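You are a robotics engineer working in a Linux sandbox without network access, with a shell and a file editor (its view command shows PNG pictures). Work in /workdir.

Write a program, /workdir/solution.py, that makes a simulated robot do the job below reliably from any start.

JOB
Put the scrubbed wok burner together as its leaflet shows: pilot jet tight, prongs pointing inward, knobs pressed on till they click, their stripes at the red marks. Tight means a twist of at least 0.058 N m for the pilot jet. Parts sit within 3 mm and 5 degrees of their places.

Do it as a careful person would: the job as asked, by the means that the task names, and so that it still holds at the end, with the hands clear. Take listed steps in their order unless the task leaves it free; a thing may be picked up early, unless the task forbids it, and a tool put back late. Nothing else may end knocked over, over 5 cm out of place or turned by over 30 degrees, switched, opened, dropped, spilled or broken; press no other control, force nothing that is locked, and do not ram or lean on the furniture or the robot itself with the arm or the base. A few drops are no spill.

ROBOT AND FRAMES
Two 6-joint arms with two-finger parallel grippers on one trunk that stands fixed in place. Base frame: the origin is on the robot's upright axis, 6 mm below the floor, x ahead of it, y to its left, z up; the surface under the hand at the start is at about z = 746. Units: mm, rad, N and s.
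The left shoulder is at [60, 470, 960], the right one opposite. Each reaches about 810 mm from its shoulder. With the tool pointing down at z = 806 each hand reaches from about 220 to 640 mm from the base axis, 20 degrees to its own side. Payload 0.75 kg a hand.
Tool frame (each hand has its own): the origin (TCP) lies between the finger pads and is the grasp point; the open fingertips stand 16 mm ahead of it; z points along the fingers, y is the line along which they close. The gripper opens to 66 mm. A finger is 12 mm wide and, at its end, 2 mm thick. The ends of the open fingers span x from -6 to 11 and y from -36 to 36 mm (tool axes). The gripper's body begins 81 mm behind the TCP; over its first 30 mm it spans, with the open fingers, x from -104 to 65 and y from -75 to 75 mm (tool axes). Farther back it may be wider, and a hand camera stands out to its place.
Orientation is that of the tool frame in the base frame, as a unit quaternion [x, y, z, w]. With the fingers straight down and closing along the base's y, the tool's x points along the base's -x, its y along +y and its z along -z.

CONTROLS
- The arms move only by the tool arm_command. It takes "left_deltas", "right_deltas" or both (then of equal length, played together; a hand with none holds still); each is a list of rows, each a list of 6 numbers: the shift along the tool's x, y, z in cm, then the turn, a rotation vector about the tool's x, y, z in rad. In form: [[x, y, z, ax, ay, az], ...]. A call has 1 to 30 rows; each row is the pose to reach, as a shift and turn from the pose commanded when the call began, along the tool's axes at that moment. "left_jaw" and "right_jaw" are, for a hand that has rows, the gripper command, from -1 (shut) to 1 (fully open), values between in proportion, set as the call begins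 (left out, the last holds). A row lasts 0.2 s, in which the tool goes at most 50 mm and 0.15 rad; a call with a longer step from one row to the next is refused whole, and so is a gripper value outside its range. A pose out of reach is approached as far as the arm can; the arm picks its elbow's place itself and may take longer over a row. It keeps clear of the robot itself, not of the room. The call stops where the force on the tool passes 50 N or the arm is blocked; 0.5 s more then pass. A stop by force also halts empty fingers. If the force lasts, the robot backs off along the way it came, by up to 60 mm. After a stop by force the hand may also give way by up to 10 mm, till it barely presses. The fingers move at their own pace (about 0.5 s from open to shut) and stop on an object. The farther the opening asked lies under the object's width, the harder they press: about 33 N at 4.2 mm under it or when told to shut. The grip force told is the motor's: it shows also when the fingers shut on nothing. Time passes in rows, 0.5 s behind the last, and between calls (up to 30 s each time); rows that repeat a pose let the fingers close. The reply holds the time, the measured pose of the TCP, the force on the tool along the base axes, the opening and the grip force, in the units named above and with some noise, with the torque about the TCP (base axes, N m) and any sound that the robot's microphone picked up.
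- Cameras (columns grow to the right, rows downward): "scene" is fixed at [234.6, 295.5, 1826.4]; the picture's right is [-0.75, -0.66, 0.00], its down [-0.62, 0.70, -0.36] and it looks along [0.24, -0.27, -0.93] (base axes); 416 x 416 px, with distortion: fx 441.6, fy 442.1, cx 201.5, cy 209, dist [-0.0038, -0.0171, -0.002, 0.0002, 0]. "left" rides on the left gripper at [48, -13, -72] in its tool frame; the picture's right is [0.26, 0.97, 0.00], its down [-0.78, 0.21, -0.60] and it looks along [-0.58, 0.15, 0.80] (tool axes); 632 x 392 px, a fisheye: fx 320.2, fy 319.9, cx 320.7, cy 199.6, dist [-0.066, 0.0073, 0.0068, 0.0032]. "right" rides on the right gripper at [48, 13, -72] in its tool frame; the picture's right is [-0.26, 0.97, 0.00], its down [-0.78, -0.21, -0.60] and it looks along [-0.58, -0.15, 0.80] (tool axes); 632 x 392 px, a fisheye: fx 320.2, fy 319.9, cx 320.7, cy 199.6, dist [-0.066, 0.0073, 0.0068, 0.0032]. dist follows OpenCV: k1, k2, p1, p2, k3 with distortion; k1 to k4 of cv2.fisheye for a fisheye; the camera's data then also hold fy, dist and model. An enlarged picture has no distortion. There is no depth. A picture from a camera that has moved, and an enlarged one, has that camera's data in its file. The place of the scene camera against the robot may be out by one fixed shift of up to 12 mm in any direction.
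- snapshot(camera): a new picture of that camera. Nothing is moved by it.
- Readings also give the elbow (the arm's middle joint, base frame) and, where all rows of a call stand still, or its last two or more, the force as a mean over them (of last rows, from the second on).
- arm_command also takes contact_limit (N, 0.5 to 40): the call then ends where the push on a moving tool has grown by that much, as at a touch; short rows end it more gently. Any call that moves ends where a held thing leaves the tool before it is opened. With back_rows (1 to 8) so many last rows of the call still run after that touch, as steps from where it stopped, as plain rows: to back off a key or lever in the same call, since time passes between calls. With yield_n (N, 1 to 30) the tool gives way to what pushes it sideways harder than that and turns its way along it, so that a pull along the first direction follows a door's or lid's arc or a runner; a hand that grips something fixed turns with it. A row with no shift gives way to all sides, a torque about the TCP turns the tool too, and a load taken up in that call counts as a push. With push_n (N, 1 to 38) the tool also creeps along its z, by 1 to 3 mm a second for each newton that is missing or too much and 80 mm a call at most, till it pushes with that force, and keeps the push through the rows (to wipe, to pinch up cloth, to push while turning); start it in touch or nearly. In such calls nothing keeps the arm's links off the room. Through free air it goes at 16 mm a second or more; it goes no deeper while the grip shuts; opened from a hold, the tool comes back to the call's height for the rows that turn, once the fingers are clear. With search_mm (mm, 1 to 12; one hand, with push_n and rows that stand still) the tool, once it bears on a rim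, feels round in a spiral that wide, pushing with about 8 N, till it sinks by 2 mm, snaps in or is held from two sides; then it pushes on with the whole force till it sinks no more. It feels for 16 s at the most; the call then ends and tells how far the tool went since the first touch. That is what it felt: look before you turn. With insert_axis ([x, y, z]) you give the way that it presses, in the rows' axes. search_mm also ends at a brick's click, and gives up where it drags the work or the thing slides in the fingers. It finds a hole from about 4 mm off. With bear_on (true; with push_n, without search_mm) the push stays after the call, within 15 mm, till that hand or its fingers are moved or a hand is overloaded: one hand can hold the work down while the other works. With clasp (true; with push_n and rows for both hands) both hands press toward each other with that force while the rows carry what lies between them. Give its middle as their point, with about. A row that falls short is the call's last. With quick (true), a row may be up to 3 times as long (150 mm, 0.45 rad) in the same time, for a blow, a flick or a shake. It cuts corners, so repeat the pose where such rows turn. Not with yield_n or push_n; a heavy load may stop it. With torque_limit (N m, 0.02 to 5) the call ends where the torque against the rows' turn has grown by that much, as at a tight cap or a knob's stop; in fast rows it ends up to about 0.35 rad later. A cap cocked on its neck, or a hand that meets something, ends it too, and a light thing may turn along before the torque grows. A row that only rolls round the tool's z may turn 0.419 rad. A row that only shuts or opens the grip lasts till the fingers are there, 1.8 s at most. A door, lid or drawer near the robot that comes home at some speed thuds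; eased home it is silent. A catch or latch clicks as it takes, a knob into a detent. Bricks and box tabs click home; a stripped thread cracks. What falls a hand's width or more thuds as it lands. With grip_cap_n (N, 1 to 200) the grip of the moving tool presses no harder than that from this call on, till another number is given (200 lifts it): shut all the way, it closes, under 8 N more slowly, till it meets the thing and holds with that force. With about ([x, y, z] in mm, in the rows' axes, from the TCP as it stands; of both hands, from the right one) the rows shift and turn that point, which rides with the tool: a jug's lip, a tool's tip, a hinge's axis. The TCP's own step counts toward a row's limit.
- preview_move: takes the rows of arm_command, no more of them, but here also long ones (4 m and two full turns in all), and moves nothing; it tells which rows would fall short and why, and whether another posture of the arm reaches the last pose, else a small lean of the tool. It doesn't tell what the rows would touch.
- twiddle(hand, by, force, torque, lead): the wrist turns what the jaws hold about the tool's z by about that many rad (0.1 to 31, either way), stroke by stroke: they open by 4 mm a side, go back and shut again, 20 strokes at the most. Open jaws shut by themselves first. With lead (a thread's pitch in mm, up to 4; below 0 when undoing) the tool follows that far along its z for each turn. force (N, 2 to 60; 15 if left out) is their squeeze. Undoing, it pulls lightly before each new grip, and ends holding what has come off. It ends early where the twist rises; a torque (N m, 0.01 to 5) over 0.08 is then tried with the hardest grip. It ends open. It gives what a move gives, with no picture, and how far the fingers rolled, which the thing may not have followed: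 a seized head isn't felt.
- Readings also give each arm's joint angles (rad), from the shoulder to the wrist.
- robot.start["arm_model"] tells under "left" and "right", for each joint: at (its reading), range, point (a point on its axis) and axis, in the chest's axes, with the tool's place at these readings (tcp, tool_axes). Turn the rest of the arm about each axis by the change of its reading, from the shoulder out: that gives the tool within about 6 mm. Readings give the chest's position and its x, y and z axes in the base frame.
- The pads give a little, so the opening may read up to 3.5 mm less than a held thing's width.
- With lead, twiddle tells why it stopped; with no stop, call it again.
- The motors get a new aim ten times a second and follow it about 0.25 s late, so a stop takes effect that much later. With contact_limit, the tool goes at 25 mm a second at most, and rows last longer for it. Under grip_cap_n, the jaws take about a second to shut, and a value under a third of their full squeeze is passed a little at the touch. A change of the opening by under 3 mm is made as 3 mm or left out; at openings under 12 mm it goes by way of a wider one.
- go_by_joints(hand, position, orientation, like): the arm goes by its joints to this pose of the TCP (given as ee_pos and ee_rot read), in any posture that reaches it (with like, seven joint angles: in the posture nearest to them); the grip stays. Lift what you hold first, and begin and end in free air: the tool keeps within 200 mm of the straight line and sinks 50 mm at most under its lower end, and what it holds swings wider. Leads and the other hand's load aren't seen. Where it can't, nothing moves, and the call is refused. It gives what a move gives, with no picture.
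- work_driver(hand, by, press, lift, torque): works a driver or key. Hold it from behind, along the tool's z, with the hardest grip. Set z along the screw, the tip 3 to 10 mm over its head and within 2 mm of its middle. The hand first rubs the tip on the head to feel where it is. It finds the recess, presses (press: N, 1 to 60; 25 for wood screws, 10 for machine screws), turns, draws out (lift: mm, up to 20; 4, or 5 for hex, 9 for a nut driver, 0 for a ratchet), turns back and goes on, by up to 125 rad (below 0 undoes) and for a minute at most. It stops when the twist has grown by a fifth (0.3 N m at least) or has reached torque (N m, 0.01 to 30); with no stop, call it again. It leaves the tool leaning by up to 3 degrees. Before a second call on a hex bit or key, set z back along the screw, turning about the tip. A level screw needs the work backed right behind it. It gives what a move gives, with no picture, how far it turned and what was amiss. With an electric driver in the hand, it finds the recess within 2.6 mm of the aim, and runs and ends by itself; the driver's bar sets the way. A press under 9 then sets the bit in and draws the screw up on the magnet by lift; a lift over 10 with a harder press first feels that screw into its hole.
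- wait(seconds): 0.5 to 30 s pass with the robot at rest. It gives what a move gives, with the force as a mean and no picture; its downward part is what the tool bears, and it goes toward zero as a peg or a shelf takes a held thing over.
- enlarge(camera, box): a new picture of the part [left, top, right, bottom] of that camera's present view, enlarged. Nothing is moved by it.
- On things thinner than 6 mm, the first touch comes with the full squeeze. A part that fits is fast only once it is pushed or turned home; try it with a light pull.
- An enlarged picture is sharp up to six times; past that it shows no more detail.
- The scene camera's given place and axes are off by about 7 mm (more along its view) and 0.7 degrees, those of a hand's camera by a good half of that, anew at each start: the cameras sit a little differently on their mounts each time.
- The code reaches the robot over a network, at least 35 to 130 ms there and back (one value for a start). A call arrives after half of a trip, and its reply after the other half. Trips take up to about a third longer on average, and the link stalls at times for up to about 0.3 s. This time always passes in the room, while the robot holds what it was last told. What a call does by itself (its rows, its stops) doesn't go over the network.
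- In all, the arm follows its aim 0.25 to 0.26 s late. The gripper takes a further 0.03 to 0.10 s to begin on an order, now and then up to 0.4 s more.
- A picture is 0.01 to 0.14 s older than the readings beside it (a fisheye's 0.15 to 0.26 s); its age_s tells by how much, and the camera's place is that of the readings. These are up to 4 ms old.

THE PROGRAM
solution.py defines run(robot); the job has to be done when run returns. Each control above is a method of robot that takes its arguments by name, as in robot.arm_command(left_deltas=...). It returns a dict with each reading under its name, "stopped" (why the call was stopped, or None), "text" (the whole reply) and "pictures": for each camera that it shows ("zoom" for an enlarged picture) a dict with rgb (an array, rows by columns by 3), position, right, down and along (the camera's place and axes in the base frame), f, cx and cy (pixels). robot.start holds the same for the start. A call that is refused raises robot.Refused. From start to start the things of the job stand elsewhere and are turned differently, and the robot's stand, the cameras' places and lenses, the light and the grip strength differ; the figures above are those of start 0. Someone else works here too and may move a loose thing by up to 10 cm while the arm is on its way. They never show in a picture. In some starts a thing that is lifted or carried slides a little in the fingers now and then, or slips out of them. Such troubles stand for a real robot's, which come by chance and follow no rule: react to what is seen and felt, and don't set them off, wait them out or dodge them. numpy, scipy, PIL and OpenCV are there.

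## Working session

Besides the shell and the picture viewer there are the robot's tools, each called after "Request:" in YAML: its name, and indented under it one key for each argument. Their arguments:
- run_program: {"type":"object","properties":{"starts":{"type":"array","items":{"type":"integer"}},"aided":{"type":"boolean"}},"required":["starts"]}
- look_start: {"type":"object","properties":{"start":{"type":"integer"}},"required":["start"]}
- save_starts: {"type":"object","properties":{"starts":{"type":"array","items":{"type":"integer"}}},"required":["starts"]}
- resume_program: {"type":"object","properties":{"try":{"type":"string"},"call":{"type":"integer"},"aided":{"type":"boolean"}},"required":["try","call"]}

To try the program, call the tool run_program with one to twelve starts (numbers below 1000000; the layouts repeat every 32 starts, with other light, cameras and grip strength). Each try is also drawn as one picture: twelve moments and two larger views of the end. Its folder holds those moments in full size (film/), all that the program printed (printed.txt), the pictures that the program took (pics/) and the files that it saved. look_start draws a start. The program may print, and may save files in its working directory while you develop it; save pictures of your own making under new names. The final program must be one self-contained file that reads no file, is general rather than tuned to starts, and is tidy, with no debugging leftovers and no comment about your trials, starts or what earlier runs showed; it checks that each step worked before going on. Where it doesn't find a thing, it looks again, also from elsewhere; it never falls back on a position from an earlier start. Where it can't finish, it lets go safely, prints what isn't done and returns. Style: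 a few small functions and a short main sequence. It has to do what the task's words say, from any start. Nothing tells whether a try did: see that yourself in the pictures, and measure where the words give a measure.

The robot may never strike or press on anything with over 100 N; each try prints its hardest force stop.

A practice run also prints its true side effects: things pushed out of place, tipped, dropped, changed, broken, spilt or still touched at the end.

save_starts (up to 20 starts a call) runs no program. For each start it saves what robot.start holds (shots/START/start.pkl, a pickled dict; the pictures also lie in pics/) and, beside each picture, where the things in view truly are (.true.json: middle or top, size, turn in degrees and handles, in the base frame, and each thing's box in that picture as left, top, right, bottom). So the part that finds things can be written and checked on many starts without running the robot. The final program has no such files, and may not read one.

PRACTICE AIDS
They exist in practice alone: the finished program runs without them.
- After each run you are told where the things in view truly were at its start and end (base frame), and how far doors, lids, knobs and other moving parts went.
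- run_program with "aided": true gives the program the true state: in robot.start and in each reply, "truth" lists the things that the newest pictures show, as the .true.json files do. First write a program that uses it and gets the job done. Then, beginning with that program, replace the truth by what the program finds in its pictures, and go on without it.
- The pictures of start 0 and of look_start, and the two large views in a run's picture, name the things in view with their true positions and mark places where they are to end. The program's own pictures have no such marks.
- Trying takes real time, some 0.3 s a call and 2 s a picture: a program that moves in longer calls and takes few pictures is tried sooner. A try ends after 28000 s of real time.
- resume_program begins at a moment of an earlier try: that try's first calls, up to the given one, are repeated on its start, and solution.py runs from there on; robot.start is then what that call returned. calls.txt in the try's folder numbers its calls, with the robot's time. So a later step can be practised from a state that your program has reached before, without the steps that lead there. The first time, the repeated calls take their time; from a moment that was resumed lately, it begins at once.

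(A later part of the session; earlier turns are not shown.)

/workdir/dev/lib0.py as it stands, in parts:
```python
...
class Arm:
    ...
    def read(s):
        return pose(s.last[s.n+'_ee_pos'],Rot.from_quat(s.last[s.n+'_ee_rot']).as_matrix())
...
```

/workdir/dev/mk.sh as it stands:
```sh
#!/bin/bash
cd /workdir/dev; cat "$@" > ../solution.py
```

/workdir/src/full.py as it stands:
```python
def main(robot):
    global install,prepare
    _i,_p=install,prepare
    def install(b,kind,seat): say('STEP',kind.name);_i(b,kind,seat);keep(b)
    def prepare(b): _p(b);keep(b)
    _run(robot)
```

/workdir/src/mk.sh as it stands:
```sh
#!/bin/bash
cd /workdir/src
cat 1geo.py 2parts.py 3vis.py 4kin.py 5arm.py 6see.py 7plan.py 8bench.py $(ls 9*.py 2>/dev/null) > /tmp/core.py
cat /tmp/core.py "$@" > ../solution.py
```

Request:
run_program:
  starts: [320,321,322,323,324,325,326,327,347,348,349,351]
  aided: false

```text
start 320: the program ran to its end; ended at 1716 s after 1217 calls; force stops 0; side effects: none; picture: runs/060_start320/film.png
truly, at the start (base frame, mm): inner burner middle [555.0, -95.0, 778.0], turned -130.0 degrees; flame crown middle [686.0, -102.0, 769.0], turned 67.0 degrees; burner ring middle [756.0, -280.0, 774.0], turned 89.0 degrees; flame ring middle [587.0, -191.0, 766.0], turned -84.0 degrees; wind guard middle [638.0, 335.0, 781.0], turned -84.0 degrees; wok prong middle [440.0, 399.0, 799.0], turned -84.0 degrees; wok prong middle [446.0, 348.0, 799.0], turned -84.0 degrees; wok prong middle [451.0, 296.0, 799.0], turned -84.0 degrees; wok prong middle [457.0, 244.0, 799.0], turned -84.0 degrees; pilot jet middle [398.0, -81.0, 753.0], turned -167.0 degrees; gas knob middle [414.0, -138.0, 761.0], turned -106.0 degrees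; gas knob middle [469.0, -302.0, 773.0], turned 139.0 degrees; wok burner body middle [586.0, 78.0, 789.0], turned -84.0 degrees; burner board middle [593.0, 79.0, 759.0], turned -84.0 degrees
truly, at the end (base frame, mm): inner burner middle [585.0, 95.0, 823.0], turned 89.0 degrees; flame crown middle [585.0, 94.0, 846.0], turned 170.0 degrees; burner ring middle [585.0, 96.0, 819.0], turned -26.0 degrees; flame ring middle [584.0, 96.0, 837.0], turned -117.0 degrees; wind guard middle [585.0, 95.0, 826.0], turned -128.0 degrees; wok prong middle [535.0, 29.0, 844.0], turned -38.0 degrees; wok prong middle [652.0, 46.0, 844.0], turned 52.0 degrees; wok prong middle [518.0, 146.0, 844.0], turned -127.0 degrees; wok prong middle [635.0, 163.0, 844.0], turned 143.0 degrees; pilot jet middle [521.0, 87.0, 826.0], turned -102.0 degrees; gas knob middle [462.0, 28.0, 822.0], turned -81.0 degrees; gas knob middle [448.0, 127.0, 822.0], turned -81.0 degrees; staff t-shirt middle [485.0, 603.0, 789.0], its own corners (two of the hem, then the upper outer ends) [[392.0, 584.0, 750.0], [493.0, 623.0, 747.0], [419.0, 465.0, 757.0], [409.0, 655.0, 747.0]], the middle of its top edge [598.0, 582.0, 750.0], 12% lying open; folded staff t-shirt middle [291.0, 841.0, 775.0], turned -83.0 degrees; folded staff t-shirt middle [286.0, 835.0, 755.0], turned -85.0 degrees

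start 321: the program ran to its end; ended at 1451 s after 1022 calls; force stops 2, the hardest at 50 N; side effects: none; picture: runs/060_start321/film.png
truly, at the start (base frame, mm): inner burner middle [506.0, -155.0, 777.0], turned -92.0 degrees; flame crown middle [651.0, -164.0, 769.0], turned 26.0 degrees; burner ring middle [656.0, -299.0, 774.0], turned 84.0 degrees; flame ring middle [512.0, -280.0, 765.0], turned -92.0 degrees; wind guard middle [586.0, 264.0, 780.0], turned 170.0 degrees; wok prong middle [448.0, 347.0, 798.0], turned -92.0 degrees; wok prong middle [446.0, 295.0, 798.0], turned -92.0 degrees; wok prong middle [445.0, 243.0, 798.0], turned -92.0 degrees; wok prong middle [443.0, 191.0, 798.0], turned -92.0 degrees; pilot jet middle [396.0, -173.0, 765.0], turned 48.0 degrees; gas knob middle [405.0, -238.0, 772.0], turned -106.0 degrees; gas knob middle [342.0, -279.0, 760.0], turned 120.0 degrees; wok burner body middle [548.0, 9.0, 789.0], turned -92.0 degrees; burner board middle [555.0, 9.0, 758.0], turned -92.0 degrees
truly, at the end (base frame, mm): inner burner middle [565.0, 10.0, 822.0], turned 170.0 degrees; flame crown middle [565.0, 10.0, 846.0], turned 29.0 degrees; burner ring middle [566.0, 9.0, 819.0], turned 159.0 degrees; flame ring middle [565.0, 8.0, 836.0], turned 179.0 degrees; wind guard middle [566.0, 8.0, 825.0], turned -157.0 degrees; wok prong middle [505.0, -49.0, 843.0], turned -47.0 degrees; wok prong middle [508.0, 70.0, 843.0], turned -136.0 degrees; wok prong middle [623.0, -52.0, 843.0], turned 43.0 degrees; wok prong middle [626.0, 66.0, 843.0], turned 133.0 degrees; pilot jet middle [501.0, 11.0, 825.0], turned -138.0 degrees; gas knob middle [433.0, -37.0, 821.0], turned -91.0 degrees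; gas knob middle [436.0, 63.0, 821.0], turned -91.0 degrees; staff t-shirt middle [520.0, 542.0, 789.0], its own corners (two of the hem, then the upper outer ends) [[425.0, 536.0, 750.0], [531.0, 561.0, 747.0], [436.0, 416.0, 757.0], [452.0, 604.0, 746.0]], the middle of its top edge [630.0, 507.0, 750.0], 12% lying open

start 322: the program ran to its end; ended at 1326 s after 919 calls; force stops 0; side effects: none; picture: runs/060_start322/film.png
truly, at the start (base frame, mm): inner burner middle [483.0, -188.0, 778.0], turned 49.0 degrees; flame crown middle [682.0, -189.0, 769.0], turned 8.0 degrees; burner ring middle [657.0, -375.0, 774.0], turned 164.0 degrees; flame ring middle [514.0, -317.0, 766.0], turned 84.0 degrees; wind guard middle [648.0, 225.0, 781.0], turned -94.0 degrees; wok prong middle [464.0, 322.0, 799.0], turned -94.0 degrees; wok prong middle [461.0, 270.0, 799.0], turned -94.0 degrees; wok prong middle [458.0, 218.0, 799.0], turned -94.0 degrees; wok prong middle [455.0, 166.0, 799.0], turned -94.0 degrees; pilot jet middle [419.0, -140.0, 765.0], turned 95.0 degrees; gas knob middle [321.0, -194.0, 761.0], turned 111.0 degrees; gas knob middle [361.0, -383.0, 768.0], turned -37.0 degrees; wok burner body middle [553.0, -19.0, 789.0], turned -94.0 degrees; burner board middle [560.0, -20.0, 759.0], turned -94.0 degrees
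truly, at the end (base frame, mm): inner burner middle [571.0, -20.0, 823.0], turned -57.0 degrees; flame crown middle [570.0, -19.0, 846.0], turned -9.0 degrees; burner ring middle [571.0, -22.0, 819.0], turned 129.0 degrees; flame ring middle [570.0, -22.0, 837.0], turned 47.0 degrees; wind guard middle [571.0, -22.0, 826.0], turned -94.0 degrees; wok prong middle [509.0, -76.0, 844.0], turned -49.0 degrees; wok prong middle [516.0, 43.0, 844.0], turned -139.0 degrees; wok prong middle [634.0, 35.0, 844.0], turned 131.0 degrees; wok prong middle [626.0, -84.0, 844.0], turned 41.0 degrees; pilot jet middle [507.0, -16.0, 826.0], turned -153.0 degrees; gas knob middle [443.0, 38.0, 822.0], turned -94.0 degrees; gas knob middle [437.0, -62.0, 822.0], turned -94.0 degrees; staff t-shirt middle [543.0, 515.0, 789.0], its own corners (two of the hem, then the upper outer ends) [[449.0, 512.0, 750.0], [555.0, 533.0, 747.0], [455.0, 391.0, 758.0], [478.0, 579.0, 747.0]], the middle of its top edge [652.0, 475.0, 751.0], 12% lying open

start 323: the program ran to its end; ended at 1384 s after 981 calls; force stops 0; side effects: none; picture: runs/060_start323/film.png
truly, at the start (base frame, mm): inner burner middle [458.0, -170.0, 773.0], turned -100.0 degrees; flame crown middle [606.0, -209.0, 765.0], turned -38.0 degrees; burner ring middle [688.0, -350.0, 770.0], turned 179.0 degrees; flame ring middle [566.0, -312.0, 761.0], turned -95.0 degrees; wind guard middle [648.0, 219.0, 776.0], turned -96.0 degrees; wok prong middle [468.0, 322.0, 794.0], turned -96.0 degrees; wok prong middle [463.0, 270.0, 794.0], turned -96.0 degrees; wok prong middle [458.0, 219.0, 794.0], turned -96.0 degrees; wok prong middle [452.0, 167.0, 794.0], turned -96.0 degrees; pilot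 jet middle [345.0, -172.0, 748.0], turned -163.0 degrees; gas knob middle [312.0, -195.0, 756.0], turned -95.0 degrees; gas knob middle [309.0, -271.0, 755.0], turned 149.0 degrees; wok burner body middle [544.0, -22.0, 785.0], turned -96.0 degrees; burner board middle [552.0, -23.0, 754.0], turned -96.0 degrees
truly, at the end (base frame, mm): inner burner middle [558.0, -27.0, 818.0], turned 142.0 degrees; flame crown middle [558.0, -26.0, 842.0], turned -108.0 degrees; burner ring middle [558.0, -29.0, 815.0], turned -120.0 degrees; flame ring middle [557.0, -28.0, 832.0], turned 150.0 degrees; wind guard middle [558.0, -29.0, 821.0], turned -85.0 degrees; wok prong middle [494.0, -81.0, 839.0], turned -52.0 degrees; wok prong middle [504.0, 37.0, 839.0], turned -139.0 degrees; wok prong middle [623.0, 25.0, 839.0], turned 129.0 degrees; wok prong middle [611.0, -92.0, 839.0], turned 40.0 degrees; pilot jet middle [494.0, -21.0, 821.0], turned -72.0 degrees; gas knob middle [432.0, 35.0, 817.0], turned -95.0 degrees; gas knob middle [423.0, -65.0, 817.0], turned -97.0 degrees; staff t-shirt middle [553.0, 512.0, 785.0], its own corners (two of the hem, then the upper outer ends) [[458.0, 513.0, 746.0], [566.0, 530.0, 743.0], [460.0, 391.0, 753.0], [490.0, 579.0, 742.0]], the middle of its top edge [660.0, 469.0, 746.0], 12% lying open

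start 324: the program ran to its end; ended at 1373 s after 998 calls; force stops 0; side effects: none; picture: runs/060_start324/film.png
truly, at the start (base frame, mm): inner burner middle [494.0, -130.0, 765.0], turned -92.0 degrees; flame crown middle [605.0, -128.0, 756.0], turned 160.0 degrees; burner ring middle [714.0, -322.0, 758.0], turned -139.0 degrees; flame ring middle [500.0, -255.0, 753.0], turned -92.0 degrees; wind guard middle [563.0, 264.0, 768.0], turned 92.0 degrees; wok prong middle [438.0, 372.0, 786.0], turned -92.0 degrees; wok prong middle [436.0, 320.0, 786.0], turned -92.0 degrees; wok prong middle [434.0, 268.0, 786.0], turned -92.0 degrees; wok prong middle [433.0, 216.0, 786.0], turned -92.0 degrees; pilot jet middle [349.0, -160.0, 740.0], turned 85.0 degrees; gas knob middle [402.0, -197.0, 760.0], turned -92.0 degrees; gas knob middle [347.0, -262.0, 754.0], turned -98.0 degrees; wok burner body middle [537.0, 34.0, 776.0], turned -92.0 degrees; burner board middle [544.0, 33.0, 746.0], turned -92.0 degrees
truly, at the end (base frame, mm): inner burner middle [551.0, 37.0, 810.0], turned -144.0 degrees; flame crown middle [551.0, 38.0, 833.0], turned 130.0 degrees; burner ring middle [552.0, 36.0, 806.0], turned -49.0 degrees; flame ring middle [552.0, 36.0, 824.0], turned -176.0 degrees; wind guard middle [552.0, 35.0, 813.0], turned 86.0 degrees; wok prong middle [608.0, -27.0, 831.0], turned 41.0 degrees; wok prong middle [490.0, -20.0, 831.0], turned -49.0 degrees; wok prong middle [496.0, 98.0, 831.0], turned -139.0 degrees; wok prong middle [614.0, 91.0, 831.0], turned 132.0 degrees; pilot jet middle [487.0, 40.0, 813.0], turned -155.0 degrees; gas knob middle [424.0, 94.0, 809.0], turned -94.0 degrees; gas knob middle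 [418.0, -6.0, 809.0], turned -94.0 degrees; staff t-shirt middle [510.0, 567.0, 776.0], its own corners (two of the hem, then the upper outer ends) [[416.0, 561.0, 737.0], [522.0, 586.0, 734.0], [426.0, 441.0, 744.0], [443.0, 629.0, 734.0]], the middle of its top edge [620.0, 531.0, 737.0], 12% lying open

start 325: the program ran to its end; ended at 1127 s after 769 calls; force stops 0; side effects: none; picture: runs/060_start325/film.png
truly, at the start (base frame, mm): inner burner middle [461.0, -169.0, 765.0], turned 94.0 degrees; flame crown middle [620.0, -133.0, 757.0], turned 2.0 degrees; burner ring middle [692.0, -296.0, 762.0], turned 34.0 degrees; flame ring middle [506.0, -262.0, 753.0], turned -88.0 degrees; wind guard middle [566.0, 290.0, 768.0], turned -45.0 degrees; wok prong middle [407.0, 360.0, 786.0], turned -88.0 degrees; wok prong middle [408.0, 308.0, 786.0], turned -88.0 degrees; wok prong middle [410.0, 257.0, 786.0], turned -88.0 degrees; wok prong middle [411.0, 205.0, 786.0], turned -88.0 degrees; pilot jet middle [313.0, -37.0, 741.0], turned 169.0 degrees; gas knob middle [316.0, -232.0, 748.0], turned 66.0 degrees; gas knob middle [380.0, -271.0, 760.0], turned -71.0 degrees; wok burner body middle [526.0, 29.0, 777.0], turned -88.0 degrees; burner board middle [533.0, 29.0, 746.0], turned -88.0 degrees
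truly, at the end (base frame, mm): inner burner middle [543.0, 30.0, 810.0], turned -14.0 degrees; flame crown middle [543.0, 31.0, 834.0], turned -35.0 degrees; burner ring middle [544.0, 28.0, 807.0], turned 80.0 degrees; flame ring middle [543.0, 27.0, 824.0], turned 52.0 degrees; wind guard middle [544.0, 28.0, 813.0], turned -86.0 degrees; wok prong middle [486.0, -32.0, 831.0], turned -44.0 degrees; wok prong middle [483.0, 87.0, 831.0], turned -133.0 degrees; wok prong middle [605.0, -29.0, 831.0], turned 46.0 degrees; wok prong middle [601.0, 90.0, 831.0], turned 137.0 degrees; pilot jet middle [479.0, 27.0, 813.0], turned -177.0 degrees; gas knob middle [411.0, 76.0, 809.0], turned -88.0 degrees; gas knob middle [414.0, -24.0, 809.0], turned -89.0 degrees; staff t-shirt middle [468.0, 560.0, 777.0], its own corners (two of the hem, then the upper outer ends) [[374.0, 548.0, 738.0], [478.0, 579.0, 735.0], [391.0, 428.0, 745.0], [397.0, 618.0, 734.0]], the middle of its top edge [579.0, 530.0, 738.0], 12% lying open

start 326: the program ran to its end; ended at 1522 s after 1115 calls; force stops 0; side effects: none; picture: runs/060_start326/film.png
truly, at the start (base frame, mm): inner burner middle [556.0, -119.0, 778.0], turned -96.0 degrees; flame crown middle [682.0, -117.0, 770.0], turned -179.0 degrees; burner ring middle [685.0, -229.0, 775.0], turned -176.0 degrees; flame ring middle [554.0, -245.0, 766.0], turned -96.0 degrees; wind guard middle [673.0, 307.0, 781.0], turned 14.0 degrees; wok prong middle [533.0, 385.0, 799.0], turned -96.0 degrees; wok prong middle [528.0, 334.0, 799.0], turned -96.0 degrees; wok prong middle [523.0, 282.0, 799.0], turned -96.0 degrees; wok prong middle [517.0, 230.0, 799.0], turned -96.0 degrees; pilot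 jet middle [508.0, -141.0, 766.0], turned 167.0 degrees; gas knob middle [363.0, -172.0, 761.0], turned -169.0 degrees; gas knob middle [405.0, -241.0, 768.0], turned 139.0 degrees; wok burner body middle [609.0, 41.0, 790.0], turned -96.0 degrees; burner board middle [617.0, 40.0, 759.0], turned -96.0 degrees
truly, at the end (base frame, mm): inner burner middle [598.0, 48.0, 823.0], turned 1.0 degrees; flame crown middle [599.0, 47.0, 847.0], turned 152.0 degrees; burner ring middle [599.0, 50.0, 820.0], turned -1.0 degrees; flame ring middle [598.0, 49.0, 837.0], turned 15.0 degrees; wind guard middle [600.0, 49.0, 826.0], turned -22.0 degrees; wok prong middle [545.0, 112.0, 844.0], turned -140.0 degrees; wok prong middle [664.0, 102.0, 844.0], turned 131.0 degrees; wok prong middle [535.0, -5.0, 844.0], turned -51.0 degrees; wok prong middle [653.0, -15.0, 844.0], turned 39.0 degrees; pilot jet middle [535.0, 54.0, 826.0], turned -136.0 degrees; gas knob middle [472.0, 109.0, 822.0], turned -95.0 degrees; gas knob middle [464.0, 10.0, 822.0], turned -94.0 degrees; folded staff t-shirt middle [477.0, 849.0, 776.0], turned -94.0 degrees; folded staff t-shirt middle [471.0, 843.0, 756.0], turned -97.0 degrees

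start 327: the program ran to its end; ended at 1425 s after 976 calls; force stops 0; side effects: none; picture: runs/060_start327/film.png
truly, at the start (base frame, mm): inner burner middle [505.0, -157.0, 772.0], turned -102.0 degrees; flame crown middle [605.0, -143.0, 763.0], turned 130.0 degrees; burner ring middle [742.0, -242.0, 768.0], turned -165.0 degrees; flame ring middle [559.0, -254.0, 760.0], turned -85.0 degrees; wind guard middle [617.0, 294.0, 775.0], turned -85.0 degrees; wok prong middle [420.0, 361.0, 793.0], turned -85.0 degrees; wok prong middle [425.0, 309.0, 793.0], turned -85.0 degrees; wok prong middle [430.0, 258.0, 793.0], turned -85.0 degrees; wok prong middle [435.0, 206.0, 793.0], turned -85.0 degrees; pilot jet middle [385.0, -135.0, 747.0], turned 1.0 degrees; gas knob middle [429.0, -212.0, 767.0], turned -2.0 degrees; gas knob middle [403.0, -293.0, 755.0], turned -38.0 degrees; wok burner body middle [560.0, 38.0, 783.0], turned -85.0 degrees; burner board middle [568.0, 38.0, 753.0], turned -85.0 degrees
truly, at the end (base frame, mm): inner burner middle [557.0, 56.0, 817.0], turned -39.0 degrees; flame crown middle [558.0, 56.0, 840.0], turned 0.0 degrees; burner ring middle [558.0, 57.0, 813.0], turned 123.0 degrees; flame ring middle [557.0, 57.0, 831.0], turned -135.0 degrees; wind guard middle [559.0, 57.0, 820.0], turned -116.0 degrees; wok prong middle [505.0, -9.0, 838.0], turned -40.0 degrees; wok prong middle [493.0, 109.0, 838.0], turned -128.0 degrees; wok prong middle [623.0, 4.0, 838.0], turned 50.0 degrees; wok prong middle [610.0, 122.0, 838.0], turned 141.0 degrees; pilot jet middle [493.0, 50.0, 820.0], turned 20.0 degrees; gas knob middle [422.0, 92.0, 816.0], turned -84.0 degrees; gas knob middle [432.0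, -7.0, 816.0], turned -84.0 degrees; folded staff t-shirt middle [279.0, 806.0, 769.0], turned -84.0 degrees; staff t-shirt middle [469.0, 564.0, 783.0], its own corners (two of the hem, then the upper outer ends) [[375.0, 547.0, 744.0], [477.0, 584.0, 741.0], [400.0, 428.0, 751.0], [394.0, 617.0, 741.0]], the middle of its top edge [582.0, 542.0, 745.0], 12% lying open; folded staff t-shirt middle [274.0, 799.0, 750.0], turned -86.0 degrees

start 347: the program ran to its end; ended at 4908 s after 2006 calls; force stops 0; side effects: none; picture: runs/060_start347/film.png
truly, at the start (base frame, mm): inner burner middle [583.0, -271.0, 764.0], turned -93.0 degrees; flame crown middle [724.0, -293.0, 756.0], turned 63.0 degrees; burner ring middle [772.0, -422.0, 761.0], turned 86.0 degrees; flame ring middle [597.0, -364.0, 752.0], turned -4.0 degrees; wind guard middle [682.0, 146.0, 767.0], turned 74.0 degrees; wok prong middle [538.0, 233.0, 785.0], turned -93.0 degrees; wok prong middle [535.0, 181.0, 785.0], turned -93.0 degrees; wok prong middle [532.0, 129.0, 785.0], turned -93.0 degrees; wok prong middle [530.0, 77.0, 785.0], turned -93.0 degrees; pilot jet middle [443.0, -301.0, 740.0], turned -70.0 degrees; gas knob middle [489.0, -377.0, 759.0], turned 69.0 degrees; gas knob middle [416.0, -392.0, 747.0], turned -101.0 degrees; wok burner body middle [630.0, -108.0, 776.0], turned -93.0 degrees
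truly, at the end (base frame, mm): inner burner middle [619.0, -109.0, 809.0], turned 173.0 degrees; flame crown middle [619.0, -109.0, 833.0], turned 76.0 degrees; burner ring middle [619.0, -110.0, 806.0], turned 131.0 degrees; flame ring middle [619.0, -109.0, 823.0], turned -112.0 degrees; wind guard middle [619.0, -110.0, 812.0], turned 72.0 degrees; wok prong middle [565.0, -45.0, 830.0], turned -138.0 degrees; wok prong middle [554.0, -162.0, 830.0], turned -50.0 degrees; wok prong middle [672.0, -173.0, 830.0], turned 40.0 degrees; wok prong middle [682.0, -55.0, 830.0], turned 128.0 degrees; pilot jet middle [554.0, -103.0, 812.0], turned 174.0 degrees; gas knob middle [492.0, -48.0, 808.0], turned -95.0 degrees; gas knob middle [483.0, -147.0, 808.0], turned -95.0 degrees

start 348: the program ran to its end; ended at 1777 s after 1199 calls; force stops 0; side effects: none; picture: runs/060_start348/film.png
truly, at the start (base frame, mm): inner burner middle [521.0, -108.0, 766.0], turned -6.0 degrees; flame crown middle [690.0, -119.0, 757.0], turned 120.0 degrees; burner ring middle [736.0, -255.0, 762.0], turned -153.0 degrees; flame ring middle [570.0, -293.0, 754.0], turned 145.0 degrees; wind guard middle [649.0, 306.0, 769.0], turned -87.0 degrees; wok prong middle [456.0, 381.0, 787.0], turned -87.0 degrees; wok prong middle [458.0, 330.0, 787.0], turned -87.0 degrees; wok prong middle [461.0, 278.0, 787.0], turned -87.0 degrees; wok prong middle [463.0, 226.0, 787.0], turned -87.0 degrees; pilot jet middle [399.0, -13.0, 741.0], turned 173.0 degrees; gas knob middle [446.0, -151.0, 761.0], turned 143.0 degrees; gas knob middle [400.0, -267.0, 749.0], turned -44.0 degrees; wok burner body middle [582.0, 52.0, 777.0], turned -87.0 degrees;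 burner board middle [589.0, 52.0, 747.0], turned -87.0 degrees
truly, at the end (base frame, mm): inner burner middle [576.0, 71.0, 811.0], turned -163.0 degrees; flame crown middle [575.0, 71.0, 834.0], turned 59.0 degrees; burner ring middle [576.0, 73.0, 807.0], turned 16.0 degrees; flame ring middle [576.0, 73.0, 825.0], turned -176.0 degrees; wind guard middle [576.0, 74.0, 814.0], turned -109.0 degrees; wok prong middle [513.0, 126.0, 832.0], turned -131.0 degrees; wok prong middle [640.0, 18.0, 832.0], turned 49.0 degrees; wok prong middle [521.0, 9.0, 832.0], turned -42.0 degrees; wok prong middle [630.0, 136.0, 832.0], turned 138.0 degrees; pilot jet middle [512.0, 68.0, 814.0], turned 126.0 degrees; gas knob middle [449.0, 13.0, 810.0], turned -86.0 degrees; gas knob middle [441.0, 113.0, 810.0], turned -86.0 degrees; staff t-shirt middle [513.0, 582.0, 777.0], its own corners (two of the hem, then the upper outer ends) [[419.0, 569.0, 738.0], [522.0, 602.0, 735.0], [439.0, 449.0, 745.0], [440.0, 638.0, 735.0]], the middle of its top edge [625.0, 555.0, 739.0], 12% lying open

start 349: the program ran to its end; ended at 1437 s after 1015 calls; force stops 0; side effects: none; picture: runs/060_start349/film.png
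truly, at the start (base frame, mm): inner burner middle [533.0, -39.0, 763.0], turned -84.0 degrees; flame crown middle [608.0, -66.0, 755.0], turned -143.0 degrees; burner ring middle [746.0, -208.0, 758.0], turned 174.0 degrees; flame ring middle [588.0, -197.0, 751.0], turned -155.0 degrees; wind guard middle [561.0, 424.0, 766.0], turned -173.0 degrees; wok prong middle [407.0, 450.0, 784.0], turned -84.0 degrees; wok prong middle [412.0, 399.0, 784.0], turned -84.0 degrees; wok prong middle [418.0, 347.0, 784.0], turned -84.0 degrees; wok prong middle [424.0, 295.0, 784.0], turned -84.0 degrees; pilot jet middle [342.0, 11.0, 739.0], turned -42.0 degrees; gas knob middle [394.0, -112.0, 746.0], turned 98.0 degrees; gas knob middle [371.0, -174.0, 746.0], turned -17.0 degrees; wok burner body middle [552.0, 129.0, 775.0], turned -84.0 degrees; burner board middle [560.0, 130.0, 744.0], turned -84.0 degrees
truly, at the end (base frame, mm): inner burner middle [570.0, 130.0, 808.0], turned 91.0 degrees; flame crown middle [570.0, 129.0, 832.0], turned -27.0 degrees; burner ring middle [570.0, 132.0, 805.0], turned 98.0 degrees; flame ring middle [569.0, 132.0, 822.0], turned -12.0 degrees; wind guard middle [571.0, 131.0, 811.0], turned -177.0 degrees; wok prong middle [504.0, 183.0, 829.0], turned -129.0 degrees; wok prong middle [518.0, 66.0, 829.0], turned -39.0 degrees; wok prong middle [636.0, 78.0, 829.0], turned 50.0 degrees; wok prong middle [623.0, 196.0, 829.0], turned 141.0 degrees; pilot jet middle [506.0, 124.0, 811.0], turned -151.0 degrees; gas knob middle [445.0, 67.0, 807.0], turned -83.0 degrees; gas knob middle [434.0, 167.0, 807.0], turned -82.0 degrees; staff t-shirt middle [451.0, 654.0, 775.0], its own corners (two of the hem, then the upper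 outer ends) [[358.0, 635.0, 736.0], [460.0, 674.0, 733.0], [385.0, 517.0, 743.0], [376.0, 706.0, 732.0]], the middle of its top edge [565.0, 633.0, 736.0], 12% lying open

start 351: the program ran to its end; ended at 1533 s after 1076 calls; force stops 0; side effects: none; picture: runs/060_start351/film.png
truly, at the start (base frame, mm): inner burner middle [518.0, -234.0, 762.0], turned -143.0 degrees; flame crown middle [731.0, -220.0, 753.0], turned -158.0 degrees; burner ring middle [730.0, -415.0, 758.0], turned 94.0 degrees; flame ring middle [590.0, -338.0, 750.0], turned 4.0 degrees; wind guard middle [629.0, 162.0, 765.0], turned 79.0 degrees; wok prong middle [465.0, 253.0, 783.0], turned -87.0 degrees; wok prong middle [467.0, 201.0, 783.0], turned -87.0 degrees; wok prong middle [470.0, 149.0, 783.0], turned -87.0 degrees; wok prong middle [472.0, 98.0, 783.0], turned -87.0 degrees; pilot jet middle [452.0, -237.0, 749.0], turned -14.0 degrees; gas knob middle [390.0, -308.0, 745.0], turned -171.0 degrees; gas knob middle [401.0, -367.0, 745.0], turned 121.0 degrees; wok burner body middle [591.0, -76.0, 773.0], turned -87.0 degrees
truly, at the end (base frame, mm): inner burner middle [576.0, -79.0, 807.0], turned 87.0 degrees; flame crown middle [577.0, -79.0, 830.0], turned -117.0 degrees; burner ring middle [577.0, -81.0, 803.0], turned 104.0 degrees; flame ring middle [577.0, -80.0, 821.0], turned -85.0 degrees; wind guard middle [576.0, -81.0, 810.0], turned -43.0 degrees; wok prong middle [635.0, -138.0, 828.0], turned 45.0 degrees; wok prong middle [636.0, -21.0, 828.0], turned 135.0 degrees; wok prong middle [517.0, -140.0, 828.0], turned -45.0 degrees; wok prong middle [517.0, -21.0, 828.0], turned -134.0 degrees; pilot jet middle [512.0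, -80.0, 810.0], turned 72.0 degrees; gas knob middle [445.0, -130.0, 806.0], turned -90.0 degrees; gas knob middle [445.0, -30.0, 806.0], turned -90.0 degrees; staff t-shirt middle [521.0, 454.0, 774.0], its own corners (two of the hem, then the upper outer ends) [[427.0, 440.0, 734.0], [531.0, 473.0, 732.0], [447.0, 321.0, 742.0], [449.0, 510.0, 731.0]], the middle of its top edge [633.0, 427.0, 735.0], 12% lying open
```

```bash
cd /workdir; for d in runs/060_*; do echo $d $(grep go_by $d/calls.txt | tail -n +3 | awk '{print $1}' | tr '\n' ' ') "|" $(cat $d/printed.txt); done; df -h . | tail -1; python3 - <<'E'
for s in (321,347):
    L=[l.split() for l in open(f'/workdir/runs/060_start{s}/calls.txt')]
    t=''.join({'arm_command':'.','snapshot':'s','enlarge':'z','go_by_joints':'G'}.get(l[3],'?') for l in L if len(l)>3)
    print(s)
    for i in range(0,len(t),200): print('%4d'%(i+1),t[i:i+200])
E
```

```text
runs/060_start320 423 945 |
runs/060_start321 143 801 987 |
runs/060_start322 |
runs/060_start323 |
runs/060_start324 |
runs/060_start325 |
runs/060_start326 393 |
runs/060_start327 |
runs/060_start347 499 524 777 913 1757 |
runs/060_start348 443 |
runs/060_start349 |
runs/060_start351 |
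/dev/vda        252G   25G   57G  31% /
321
   1 G.G.zzzzzzzzzzzzzzzzz.sz.sz.sz.sz.sz...sz.sz.sz.sz.sz....z..s..........s....s.s.......s.s.........s.s..z...........sz.sz..........szsz........G.......zszzz..z..s..............s...s.s..........s...s...
 201 ........s.....s.....s.....s.....s.....s.....s.....s.....s.....s.....s.....s.....s.....s.....s......z..s...............s....s.s..........s..z...sz..z..s...................s..s.s.........s...s..z..s....
 401 .............s..s.s.........s..s..z..s............s..s.s.......s..s..z..z...........s......s.s............s...z..z..s...........s....s.s..z.................sz...s..z..z..s...........s...s.s..z........
 601 .........s..z...s....z....s........................s....s.s..z.......................sz...s..zz..s....................s..z..z..s............s....s.s..z...................sz...s....z..z..s.............
 801 G........z..s...........s....s..z.sz................s..z...s....z..z..s............s....s........s..z....s..........s....s.s..........s.........s..z..s...........s....s.s......s.........G........z....
1001 zz....z....z..z..z....
347
   1 G.G.zzzzzzzzzzzzzzzzz..sz.sz.sz.sz.sz...sz.sz.sz.sz.sz....................s............................s..z..s..........s...s..........s..z..s..........s...s.s.........s...s..........s.....s.....s....
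 201 .s.....s.....s.....s.....s.....s.....s.....s.....s.....s.....s.....s.....s....z..s.........s....s.s...........s..z...s....z..z..s.................s..s.s........s...s..z..s..............s..z..s........
 401 ............s..s.s..........s..s..z..s.............s...s.s........s..s..z..s....................s.G......z...s.............G........z..s.............s.....s...........s....z..s............s..s.s......
 601 ......s...s..z..s.............s..s.s..z...............sz...s....z..s..........s..s.s..z..............sz...s..z..s..........s..s.sz...........s..z........s....z..z..s...........G..........z..s.........
 801 ..s..s.s..z...............sz...sz....s........s..s.s..z..................sz...s..z..s.........................s.G........zszzzzz..zszzzzzz....zzzzzzzzzzz..zszzzzzz..zszzzzz..zszzzzzz..szzz....zszzzzz.
1001 .zszzzzzz..zszzzzz........zzzzzzzzzzz..zszzzzzz..zszzzzzz..szzzzzz....szzzzzz....szzzzzz....zszzz..z..s..zszzzzzz..........zzzzzzzzzzz..zszzzzzzzszzzzzz..szzzzzz....szzzzzz....zszz..zszzzzzz..zszzzzzz
1201 ..zszzzzzz..........zzzzzzzzzzz..zszzzzzzzszzzzzz..szzz....zszzzzzz..zszzzzzz..zszzzzz..zszzzzzz........zzzzzzzzzzz..zszzzzzz..zszzzz..szzz....zszzzzz..zszzzzz........zzzzzzzzzzz..zszzzzzzzszzzzzz..z.
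1401 .s............s...s..........s..z..s..........s...s.s...z...............sz...s..z..z..s............s..s.s..z............sz.sz.................sz...s....z..s...........s..s.s..z...............s..z...s.
1601 .z....z..s...................s.....s.s..z..............sz...s..z....z..s.........................s....z....z....s......................s..z..z..s...........G........z..s...........s..s.s..z...........
1801 ........sz.s..z..............sz...s....z..z..s..........s...s..s.........s.s..........s.........s..z..s..zsz......z..s............s..s..s........s.........s..zz..z..z..zz..z..s......................s.
2001 .z....
```

View /workdir/runs/060_start347/film.png

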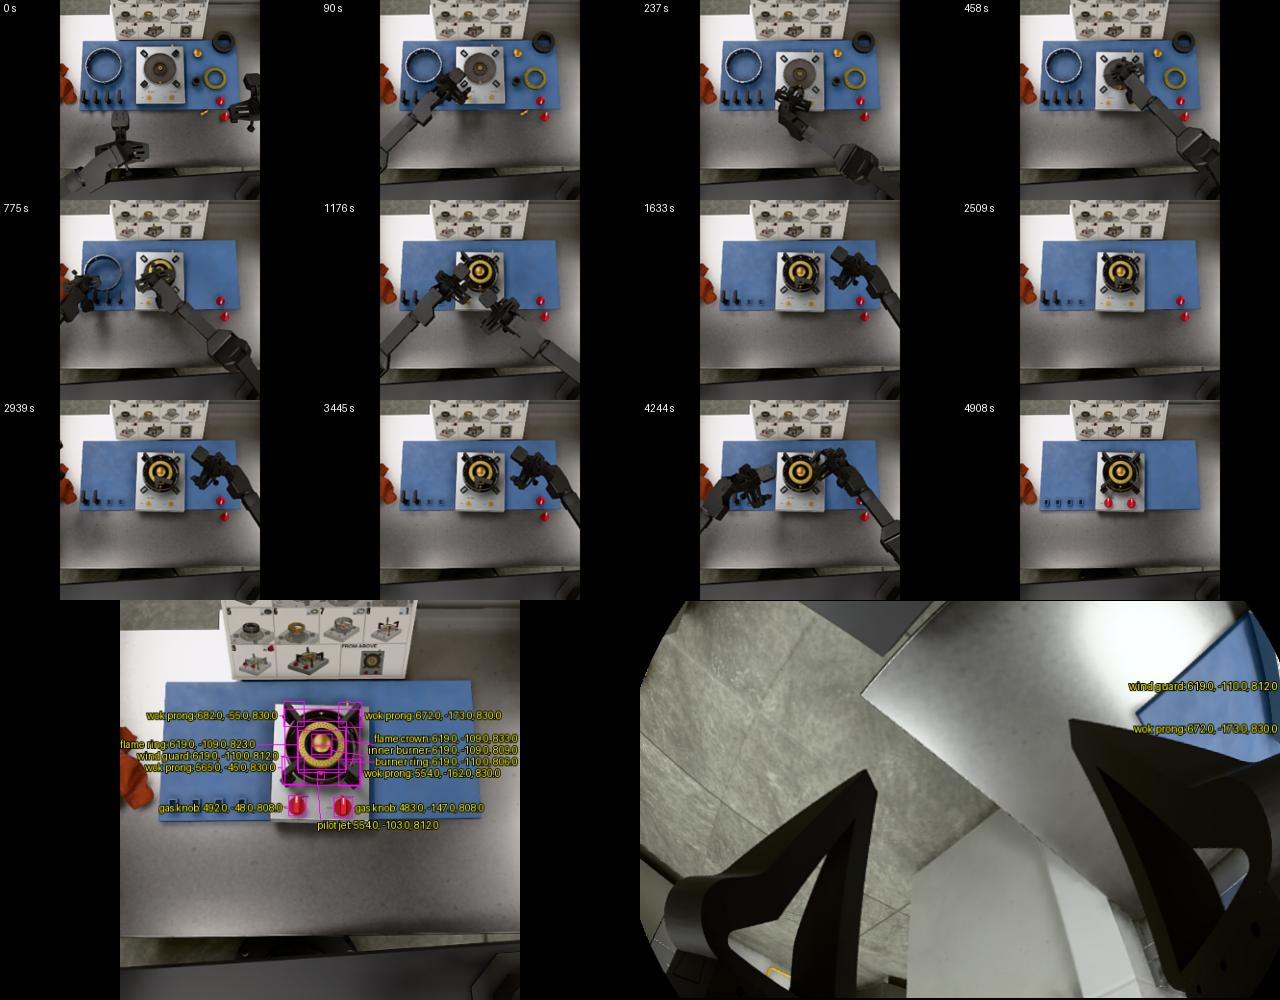

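```bash
cd /workdir && src/mk.sh dbg.py full.py; python3 - <<'E'
for s,ns in ((321,(143,801,987)),(320,(423,945)),(326,(393,)),(348,(443,)),(347,(499,524,777,913,1757))):
    L=open(f'/workdir/runs/060_start{s}/calls.txt').read().split('\n')
    for n in ns: print(s,[' '.join(l.split()[:2]+[l.split()[3][:4]]+l.split()[4:]) for l in L[n-6:n]])
E
```

```text
321 ['138 192.1 arm_', '139 198.9 arm_', '140 205.5 arm_', '141 207.9 arm_', '142 210.8 arm_', '143 211.5 go_b']
321 ['796 1134.0 arm_', '797 1134.7 arm_', '798 1135.9 arm_', '799 1137.2 arm_', '800 1139.1 arm_', '801 1139.9 go_b']
321 ['982 1382.2 arm_', '983 1383.2 arm_', '984 1384.4 arm_', '985 1385.2 arm_', '986 1386.0 arm_', '987 1386.8 go_b']
320 ['418 625.4 arm_', '419 626.8 arm_', '420 628.0 arm_', '421 628.1 snap', '422 631.0 arm_', '423 631.8 go_b']
320 ['940 1340.9 arm_', '941 1341.7 arm_', '942 1342.9 arm_', '943 1344.3 arm_', '944 1346.0 arm_', '945 1346.8 go_b']
326 ['388 560.4 arm_', '389 560.4 snap', '390 567.0 arm_', '391 567.9 arm_', '392 570.6 arm_', '393 571.4 go_b']
348 ['438 681.4 arm_', '439 681.5 snap', '440 685.6 arm_', '441 686.6 arm_', '442 688.4 arm_', '443 689.3 go_b']
347 ['494 730.6 arm_', '495 734.0 arm_', '496 737.4 arm_', '497 737.5 snap', '498 741.5 arm_', '499 742.2 go_b']
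347 ['519 769.5 arm_', '520 770.7 arm_', '521 772.1 arm_', '522 775.0 arm_', '523 777.0 arm_', '524 777.8 go_b']
347 ['772 1106.7 arm_', '773 1107.5 arm_', '774 1108.7 arm_', '775 1110.1 arm_', '776 1111.8 arm_', '777 1112.6 go_b']
347 ['908 1268.6 arm_', '909 1270.0 arm_', '910 1272.2 arm_', '911 1272.3 snap', '912 1277.4 arm_', '913 1278.2 go_b']
347 ['1752 4600.6 arm_', '1753 4601.4 arm_', '1754 4602.6 arm_', '1755 4604.0 arm_', '1756 4606.0 arm_', '1757 4606.8 go_b']
```

Request:
run_program:
  starts: [321,320,326,348]
  aided: true

```text
start 321: the program ran to its end; ended at 1257 s after 881 calls; force stops 0; side effects: none; picture: runs/061_start321/film.png
truly, at the start (base frame, mm): inner burner middle [506.0, -155.0, 777.0], turned -92.0 degrees; flame crown middle [651.0, -164.0, 769.0], turned 26.0 degrees; burner ring middle [656.0, -299.0, 774.0], turned 84.0 degrees; flame ring middle [512.0, -280.0, 765.0], turned -92.0 degrees; wind guard middle [586.0, 264.0, 780.0], turned 170.0 degrees; wok prong middle [448.0, 347.0, 798.0], turned -92.0 degrees; wok prong middle [446.0, 295.0, 798.0], turned -92.0 degrees; wok prong middle [445.0, 243.0, 798.0], turned -92.0 degrees; wok prong middle [443.0, 191.0, 798.0], turned -92.0 degrees; pilot jet middle [396.0, -173.0, 765.0], turned 48.0 degrees; gas knob middle [405.0, -238.0, 772.0], turned -106.0 degrees; gas knob middle [342.0, -279.0, 760.0], turned 120.0 degrees; wok burner body middle [548.0, 9.0, 789.0], turned -92.0 degrees; burner board middle [555.0, 9.0, 758.0], turned -92.0 degrees
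truly, at the end (base frame, mm): inner burner middle [563.0, 11.0, 822.0], turned 171.0 degrees; flame crown middle [563.0, 11.0, 846.0], turned 30.0 degrees; burner ring middle [564.0, 9.0, 819.0], turned 156.0 degrees; flame ring middle [564.0, 10.0, 836.0], turned -179.0 degrees; wind guard middle [565.0, 10.0, 825.0], turned -158.0 degrees; wok prong middle [502.0, -47.0, 843.0], turned -48.0 degrees; wok prong middle [507.0, 72.0, 843.0], turned -137.0 degrees; wok prong middle [620.0, -51.0, 843.0], turned 43.0 degrees; wok prong middle [626.0, 67.0, 843.0], turned 133.0 degrees; pilot jet middle [500.0, 13.0, 825.0], turned 138.0 degrees; gas knob middle [431.0, -34.0, 821.0], turned -92.0 degrees; gas knob middle [435.0, 66.0, 821.0], turned -93.0 degrees; staff t-shirt middle [520.0, 542.0, 789.0], its own corners (two of the hem, then the upper outer ends) [[425.0, 536.0, 750.0], [531.0, 561.0, 747.0], [436.0, 416.0, 757.0], [452.0, 604.0, 746.0]], the middle of its top edge [630.0, 507.0, 750.0], 12% lying open
real 1742 s

start 320: the program ran to its end; ended at 1678 s after 1185 calls; force stops 0; side effects: none; picture: runs/061_start320/film.png
truly, at the start (base frame, mm): inner burner middle [555.0, -95.0, 778.0], turned -130.0 degrees; flame crown middle [686.0, -102.0, 769.0], turned 67.0 degrees; burner ring middle [756.0, -280.0, 774.0], turned 89.0 degrees; flame ring middle [587.0, -191.0, 766.0], turned -84.0 degrees; wind guard middle [638.0, 335.0, 781.0], turned -84.0 degrees; wok prong middle [440.0, 399.0, 799.0], turned -84.0 degrees; wok prong middle [446.0, 348.0, 799.0], turned -84.0 degrees; wok prong middle [451.0, 296.0, 799.0], turned -84.0 degrees; wok prong middle [457.0, 244.0, 799.0], turned -84.0 degrees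; pilot jet middle [398.0, -81.0, 753.0], turned -167.0 degrees; gas knob middle [414.0, -138.0, 761.0], turned -106.0 degrees; gas knob middle [469.0, -302.0, 773.0], turned 139.0 degrees; wok burner body middle [586.0, 78.0, 789.0], turned -84.0 degrees; burner board middle [593.0, 79.0, 759.0], turned -84.0 degrees
truly, at the end (base frame, mm): inner burner middle [587.0, 92.0, 823.0], turned 23.0 degrees; flame crown middle [587.0, 92.0, 846.0], turned -14.0 degrees; burner ring middle [587.0, 94.0, 819.0], turned 79.0 degrees; flame ring middle [587.0, 94.0, 837.0], turned 135.0 degrees; wind guard middle [588.0, 94.0, 826.0], turned -109.0 degrees; wok prong middle [537.0, 27.0, 844.0], turned -37.0 degrees; wok prong middle [654.0, 43.0, 844.0], turned 53.0 degrees; wok prong middle [520.0, 144.0, 844.0], turned -127.0 degrees; wok prong middle [637.0, 161.0, 844.0], turned 143.0 degrees; pilot jet middle [523.0, 85.0, 826.0], turned -150.0 degrees; gas knob middle [450.0, 125.0, 822.0], turned -82.0 degrees; gas knob middle [464.0, 26.0, 822.0], turned -81.0 degrees; staff t-shirt middle [485.0, 603.0, 789.0], its own corners (two of the hem, then the upper outer ends) [[392.0, 584.0, 750.0], [493.0, 623.0, 747.0], [419.0, 465.0, 757.0], [409.0, 655.0, 747.0]], the middle of its top edge [598.0, 582.0, 750.0], 12% lying open; folded staff t-shirt middle [291.0, 841.0, 775.0], turned -83.0 degrees; folded staff t-shirt middle [286.0, 835.0, 755.0], turned -85.0 degrees
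real 2063 s

start 326: the program ran to its end; ended at 1548 s after 1111 calls; force stops 0; side effects: none; picture: runs/061_start326/film.png
truly, at the start (base frame, mm): inner burner middle [556.0, -119.0, 778.0], turned -96.0 degrees; flame crown middle [682.0, -117.0, 770.0], turned -179.0 degrees; burner ring middle [685.0, -229.0, 775.0], turned -176.0 degrees; flame ring middle [554.0, -245.0, 766.0], turned -96.0 degrees; wind guard middle [673.0, 307.0, 781.0], turned 14.0 degrees; wok prong middle [533.0, 385.0, 799.0], turned -96.0 degrees; wok prong middle [528.0, 334.0, 799.0], turned -96.0 degrees; wok prong middle [523.0, 282.0, 799.0], turned -96.0 degrees; wok prong middle [517.0, 230.0, 799.0], turned -96.0 degrees; pilot jet middle [508.0, -141.0, 766.0], turned 167.0 degrees; gas knob middle [363.0, -172.0, 761.0], turned -169.0 degrees; gas knob middle [405.0, -241.0, 768.0], turned 139.0 degrees; wok burner body middle [609.0, 41.0, 790.0], turned -96.0 degrees; burner board middle [617.0, 40.0, 759.0], turned -96.0 degrees
truly, at the end (base frame, mm): inner burner middle [599.0, 48.0, 823.0], turned 107.0 degrees; flame crown middle [599.0, 47.0, 847.0], turned 174.0 degrees; burner ring middle [600.0, 50.0, 820.0], turned -10.0 degrees; flame ring middle [600.0, 50.0, 837.0], turned -61.0 degrees; wind guard middle [600.0, 49.0, 826.0], turned -31.0 degrees; wok prong middle [544.0, 113.0, 844.0], turned -139.0 degrees; wok prong middle [663.0, 103.0, 844.0], turned 130.0 degrees; wok prong middle [536.0, -5.0, 844.0], turned -50.0 degrees; wok prong middle [654.0, -15.0, 844.0], turned 40.0 degrees; pilot jet middle [535.0, 55.0, 826.0], turned -159.0 degrees; gas knob middle [473.0, 110.0, 822.0], turned -95.0 degrees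; gas knob middle [464.0, 10.0, 822.0], turned -94.0 degrees; folded staff t-shirt middle [477.0, 849.0, 776.0], turned -94.0 degrees; folded staff t-shirt middle [471.0, 843.0, 756.0], turned -97.0 degrees
real 1988 s

start 348: the program ran to its end; ended at 1686 s after 1134 calls; force stops 0; side effects: none; picture: runs/061_start348/film.png
truly, at the start (base frame, mm): inner burner middle [521.0, -108.0, 766.0], turned -6.0 degrees; flame crown middle [690.0, -119.0, 757.0], turned 120.0 degrees; burner ring middle [736.0, -255.0, 762.0], turned -153.0 degrees; flame ring middle [570.0, -293.0, 754.0], turned 145.0 degrees; wind guard middle [649.0, 306.0, 769.0], turned -87.0 degrees; wok prong middle [456.0, 381.0, 787.0], turned -87.0 degrees; wok prong middle [458.0, 330.0, 787.0], turned -87.0 degrees; wok prong middle [461.0, 278.0, 787.0], turned -87.0 degrees; wok prong middle [463.0, 226.0, 787.0], turned -87.0 degrees; pilot jet middle [399.0, -13.0, 741.0], turned 173.0 degrees; gas knob middle [446.0, -151.0, 761.0], turned 143.0 degrees; gas knob middle [400.0, -267.0, 749.0], turned -44.0 degrees; wok burner body middle [582.0, 52.0, 777.0], turned -87.0 degrees; burner board middle [589.0, 52.0, 747.0], turned -87.0 degrees
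truly, at the end (base frame, mm): inner burner middle [572.0, 64.0, 811.0], turned 139.0 degrees; flame crown middle [572.0, 64.0, 834.0], turned 97.0 degrees; burner ring middle [572.0, 66.0, 807.0], turned -68.0 degrees; flame ring middle [573.0, 67.0, 825.0], turned -161.0 degrees; wind guard middle [576.0, 63.0, 818.0], turned -119.0 degrees; wok prong middle [509.0, 121.0, 832.0], turned -133.0 degrees; wok prong middle [634.0, 9.0, 832.0], turned 46.0 degrees; wok prong middle [515.0, 3.0, 832.0], turned -42.0 degrees; wok prong middle [628.0, 127.0, 832.0], turned 138.0 degrees; pilot jet middle [507.0, 62.0, 814.0], turned 36.0 degrees; gas knob middle [443.0, 9.0, 810.0], turned -87.0 degrees; gas knob middle [438.0, 109.0, 810.0], turned -87.0 degrees; staff t-shirt middle [513.0, 582.0, 777.0], its own corners (two of the hem, then the upper outer ends) [[419.0, 569.0, 738.0], [522.0, 602.0, 735.0], [439.0, 449.0, 745.0], [440.0, 638.0, 735.0]], the middle of its top edge [625.0, 555.0, 739.0], 12% lying open
real 2111 s
```

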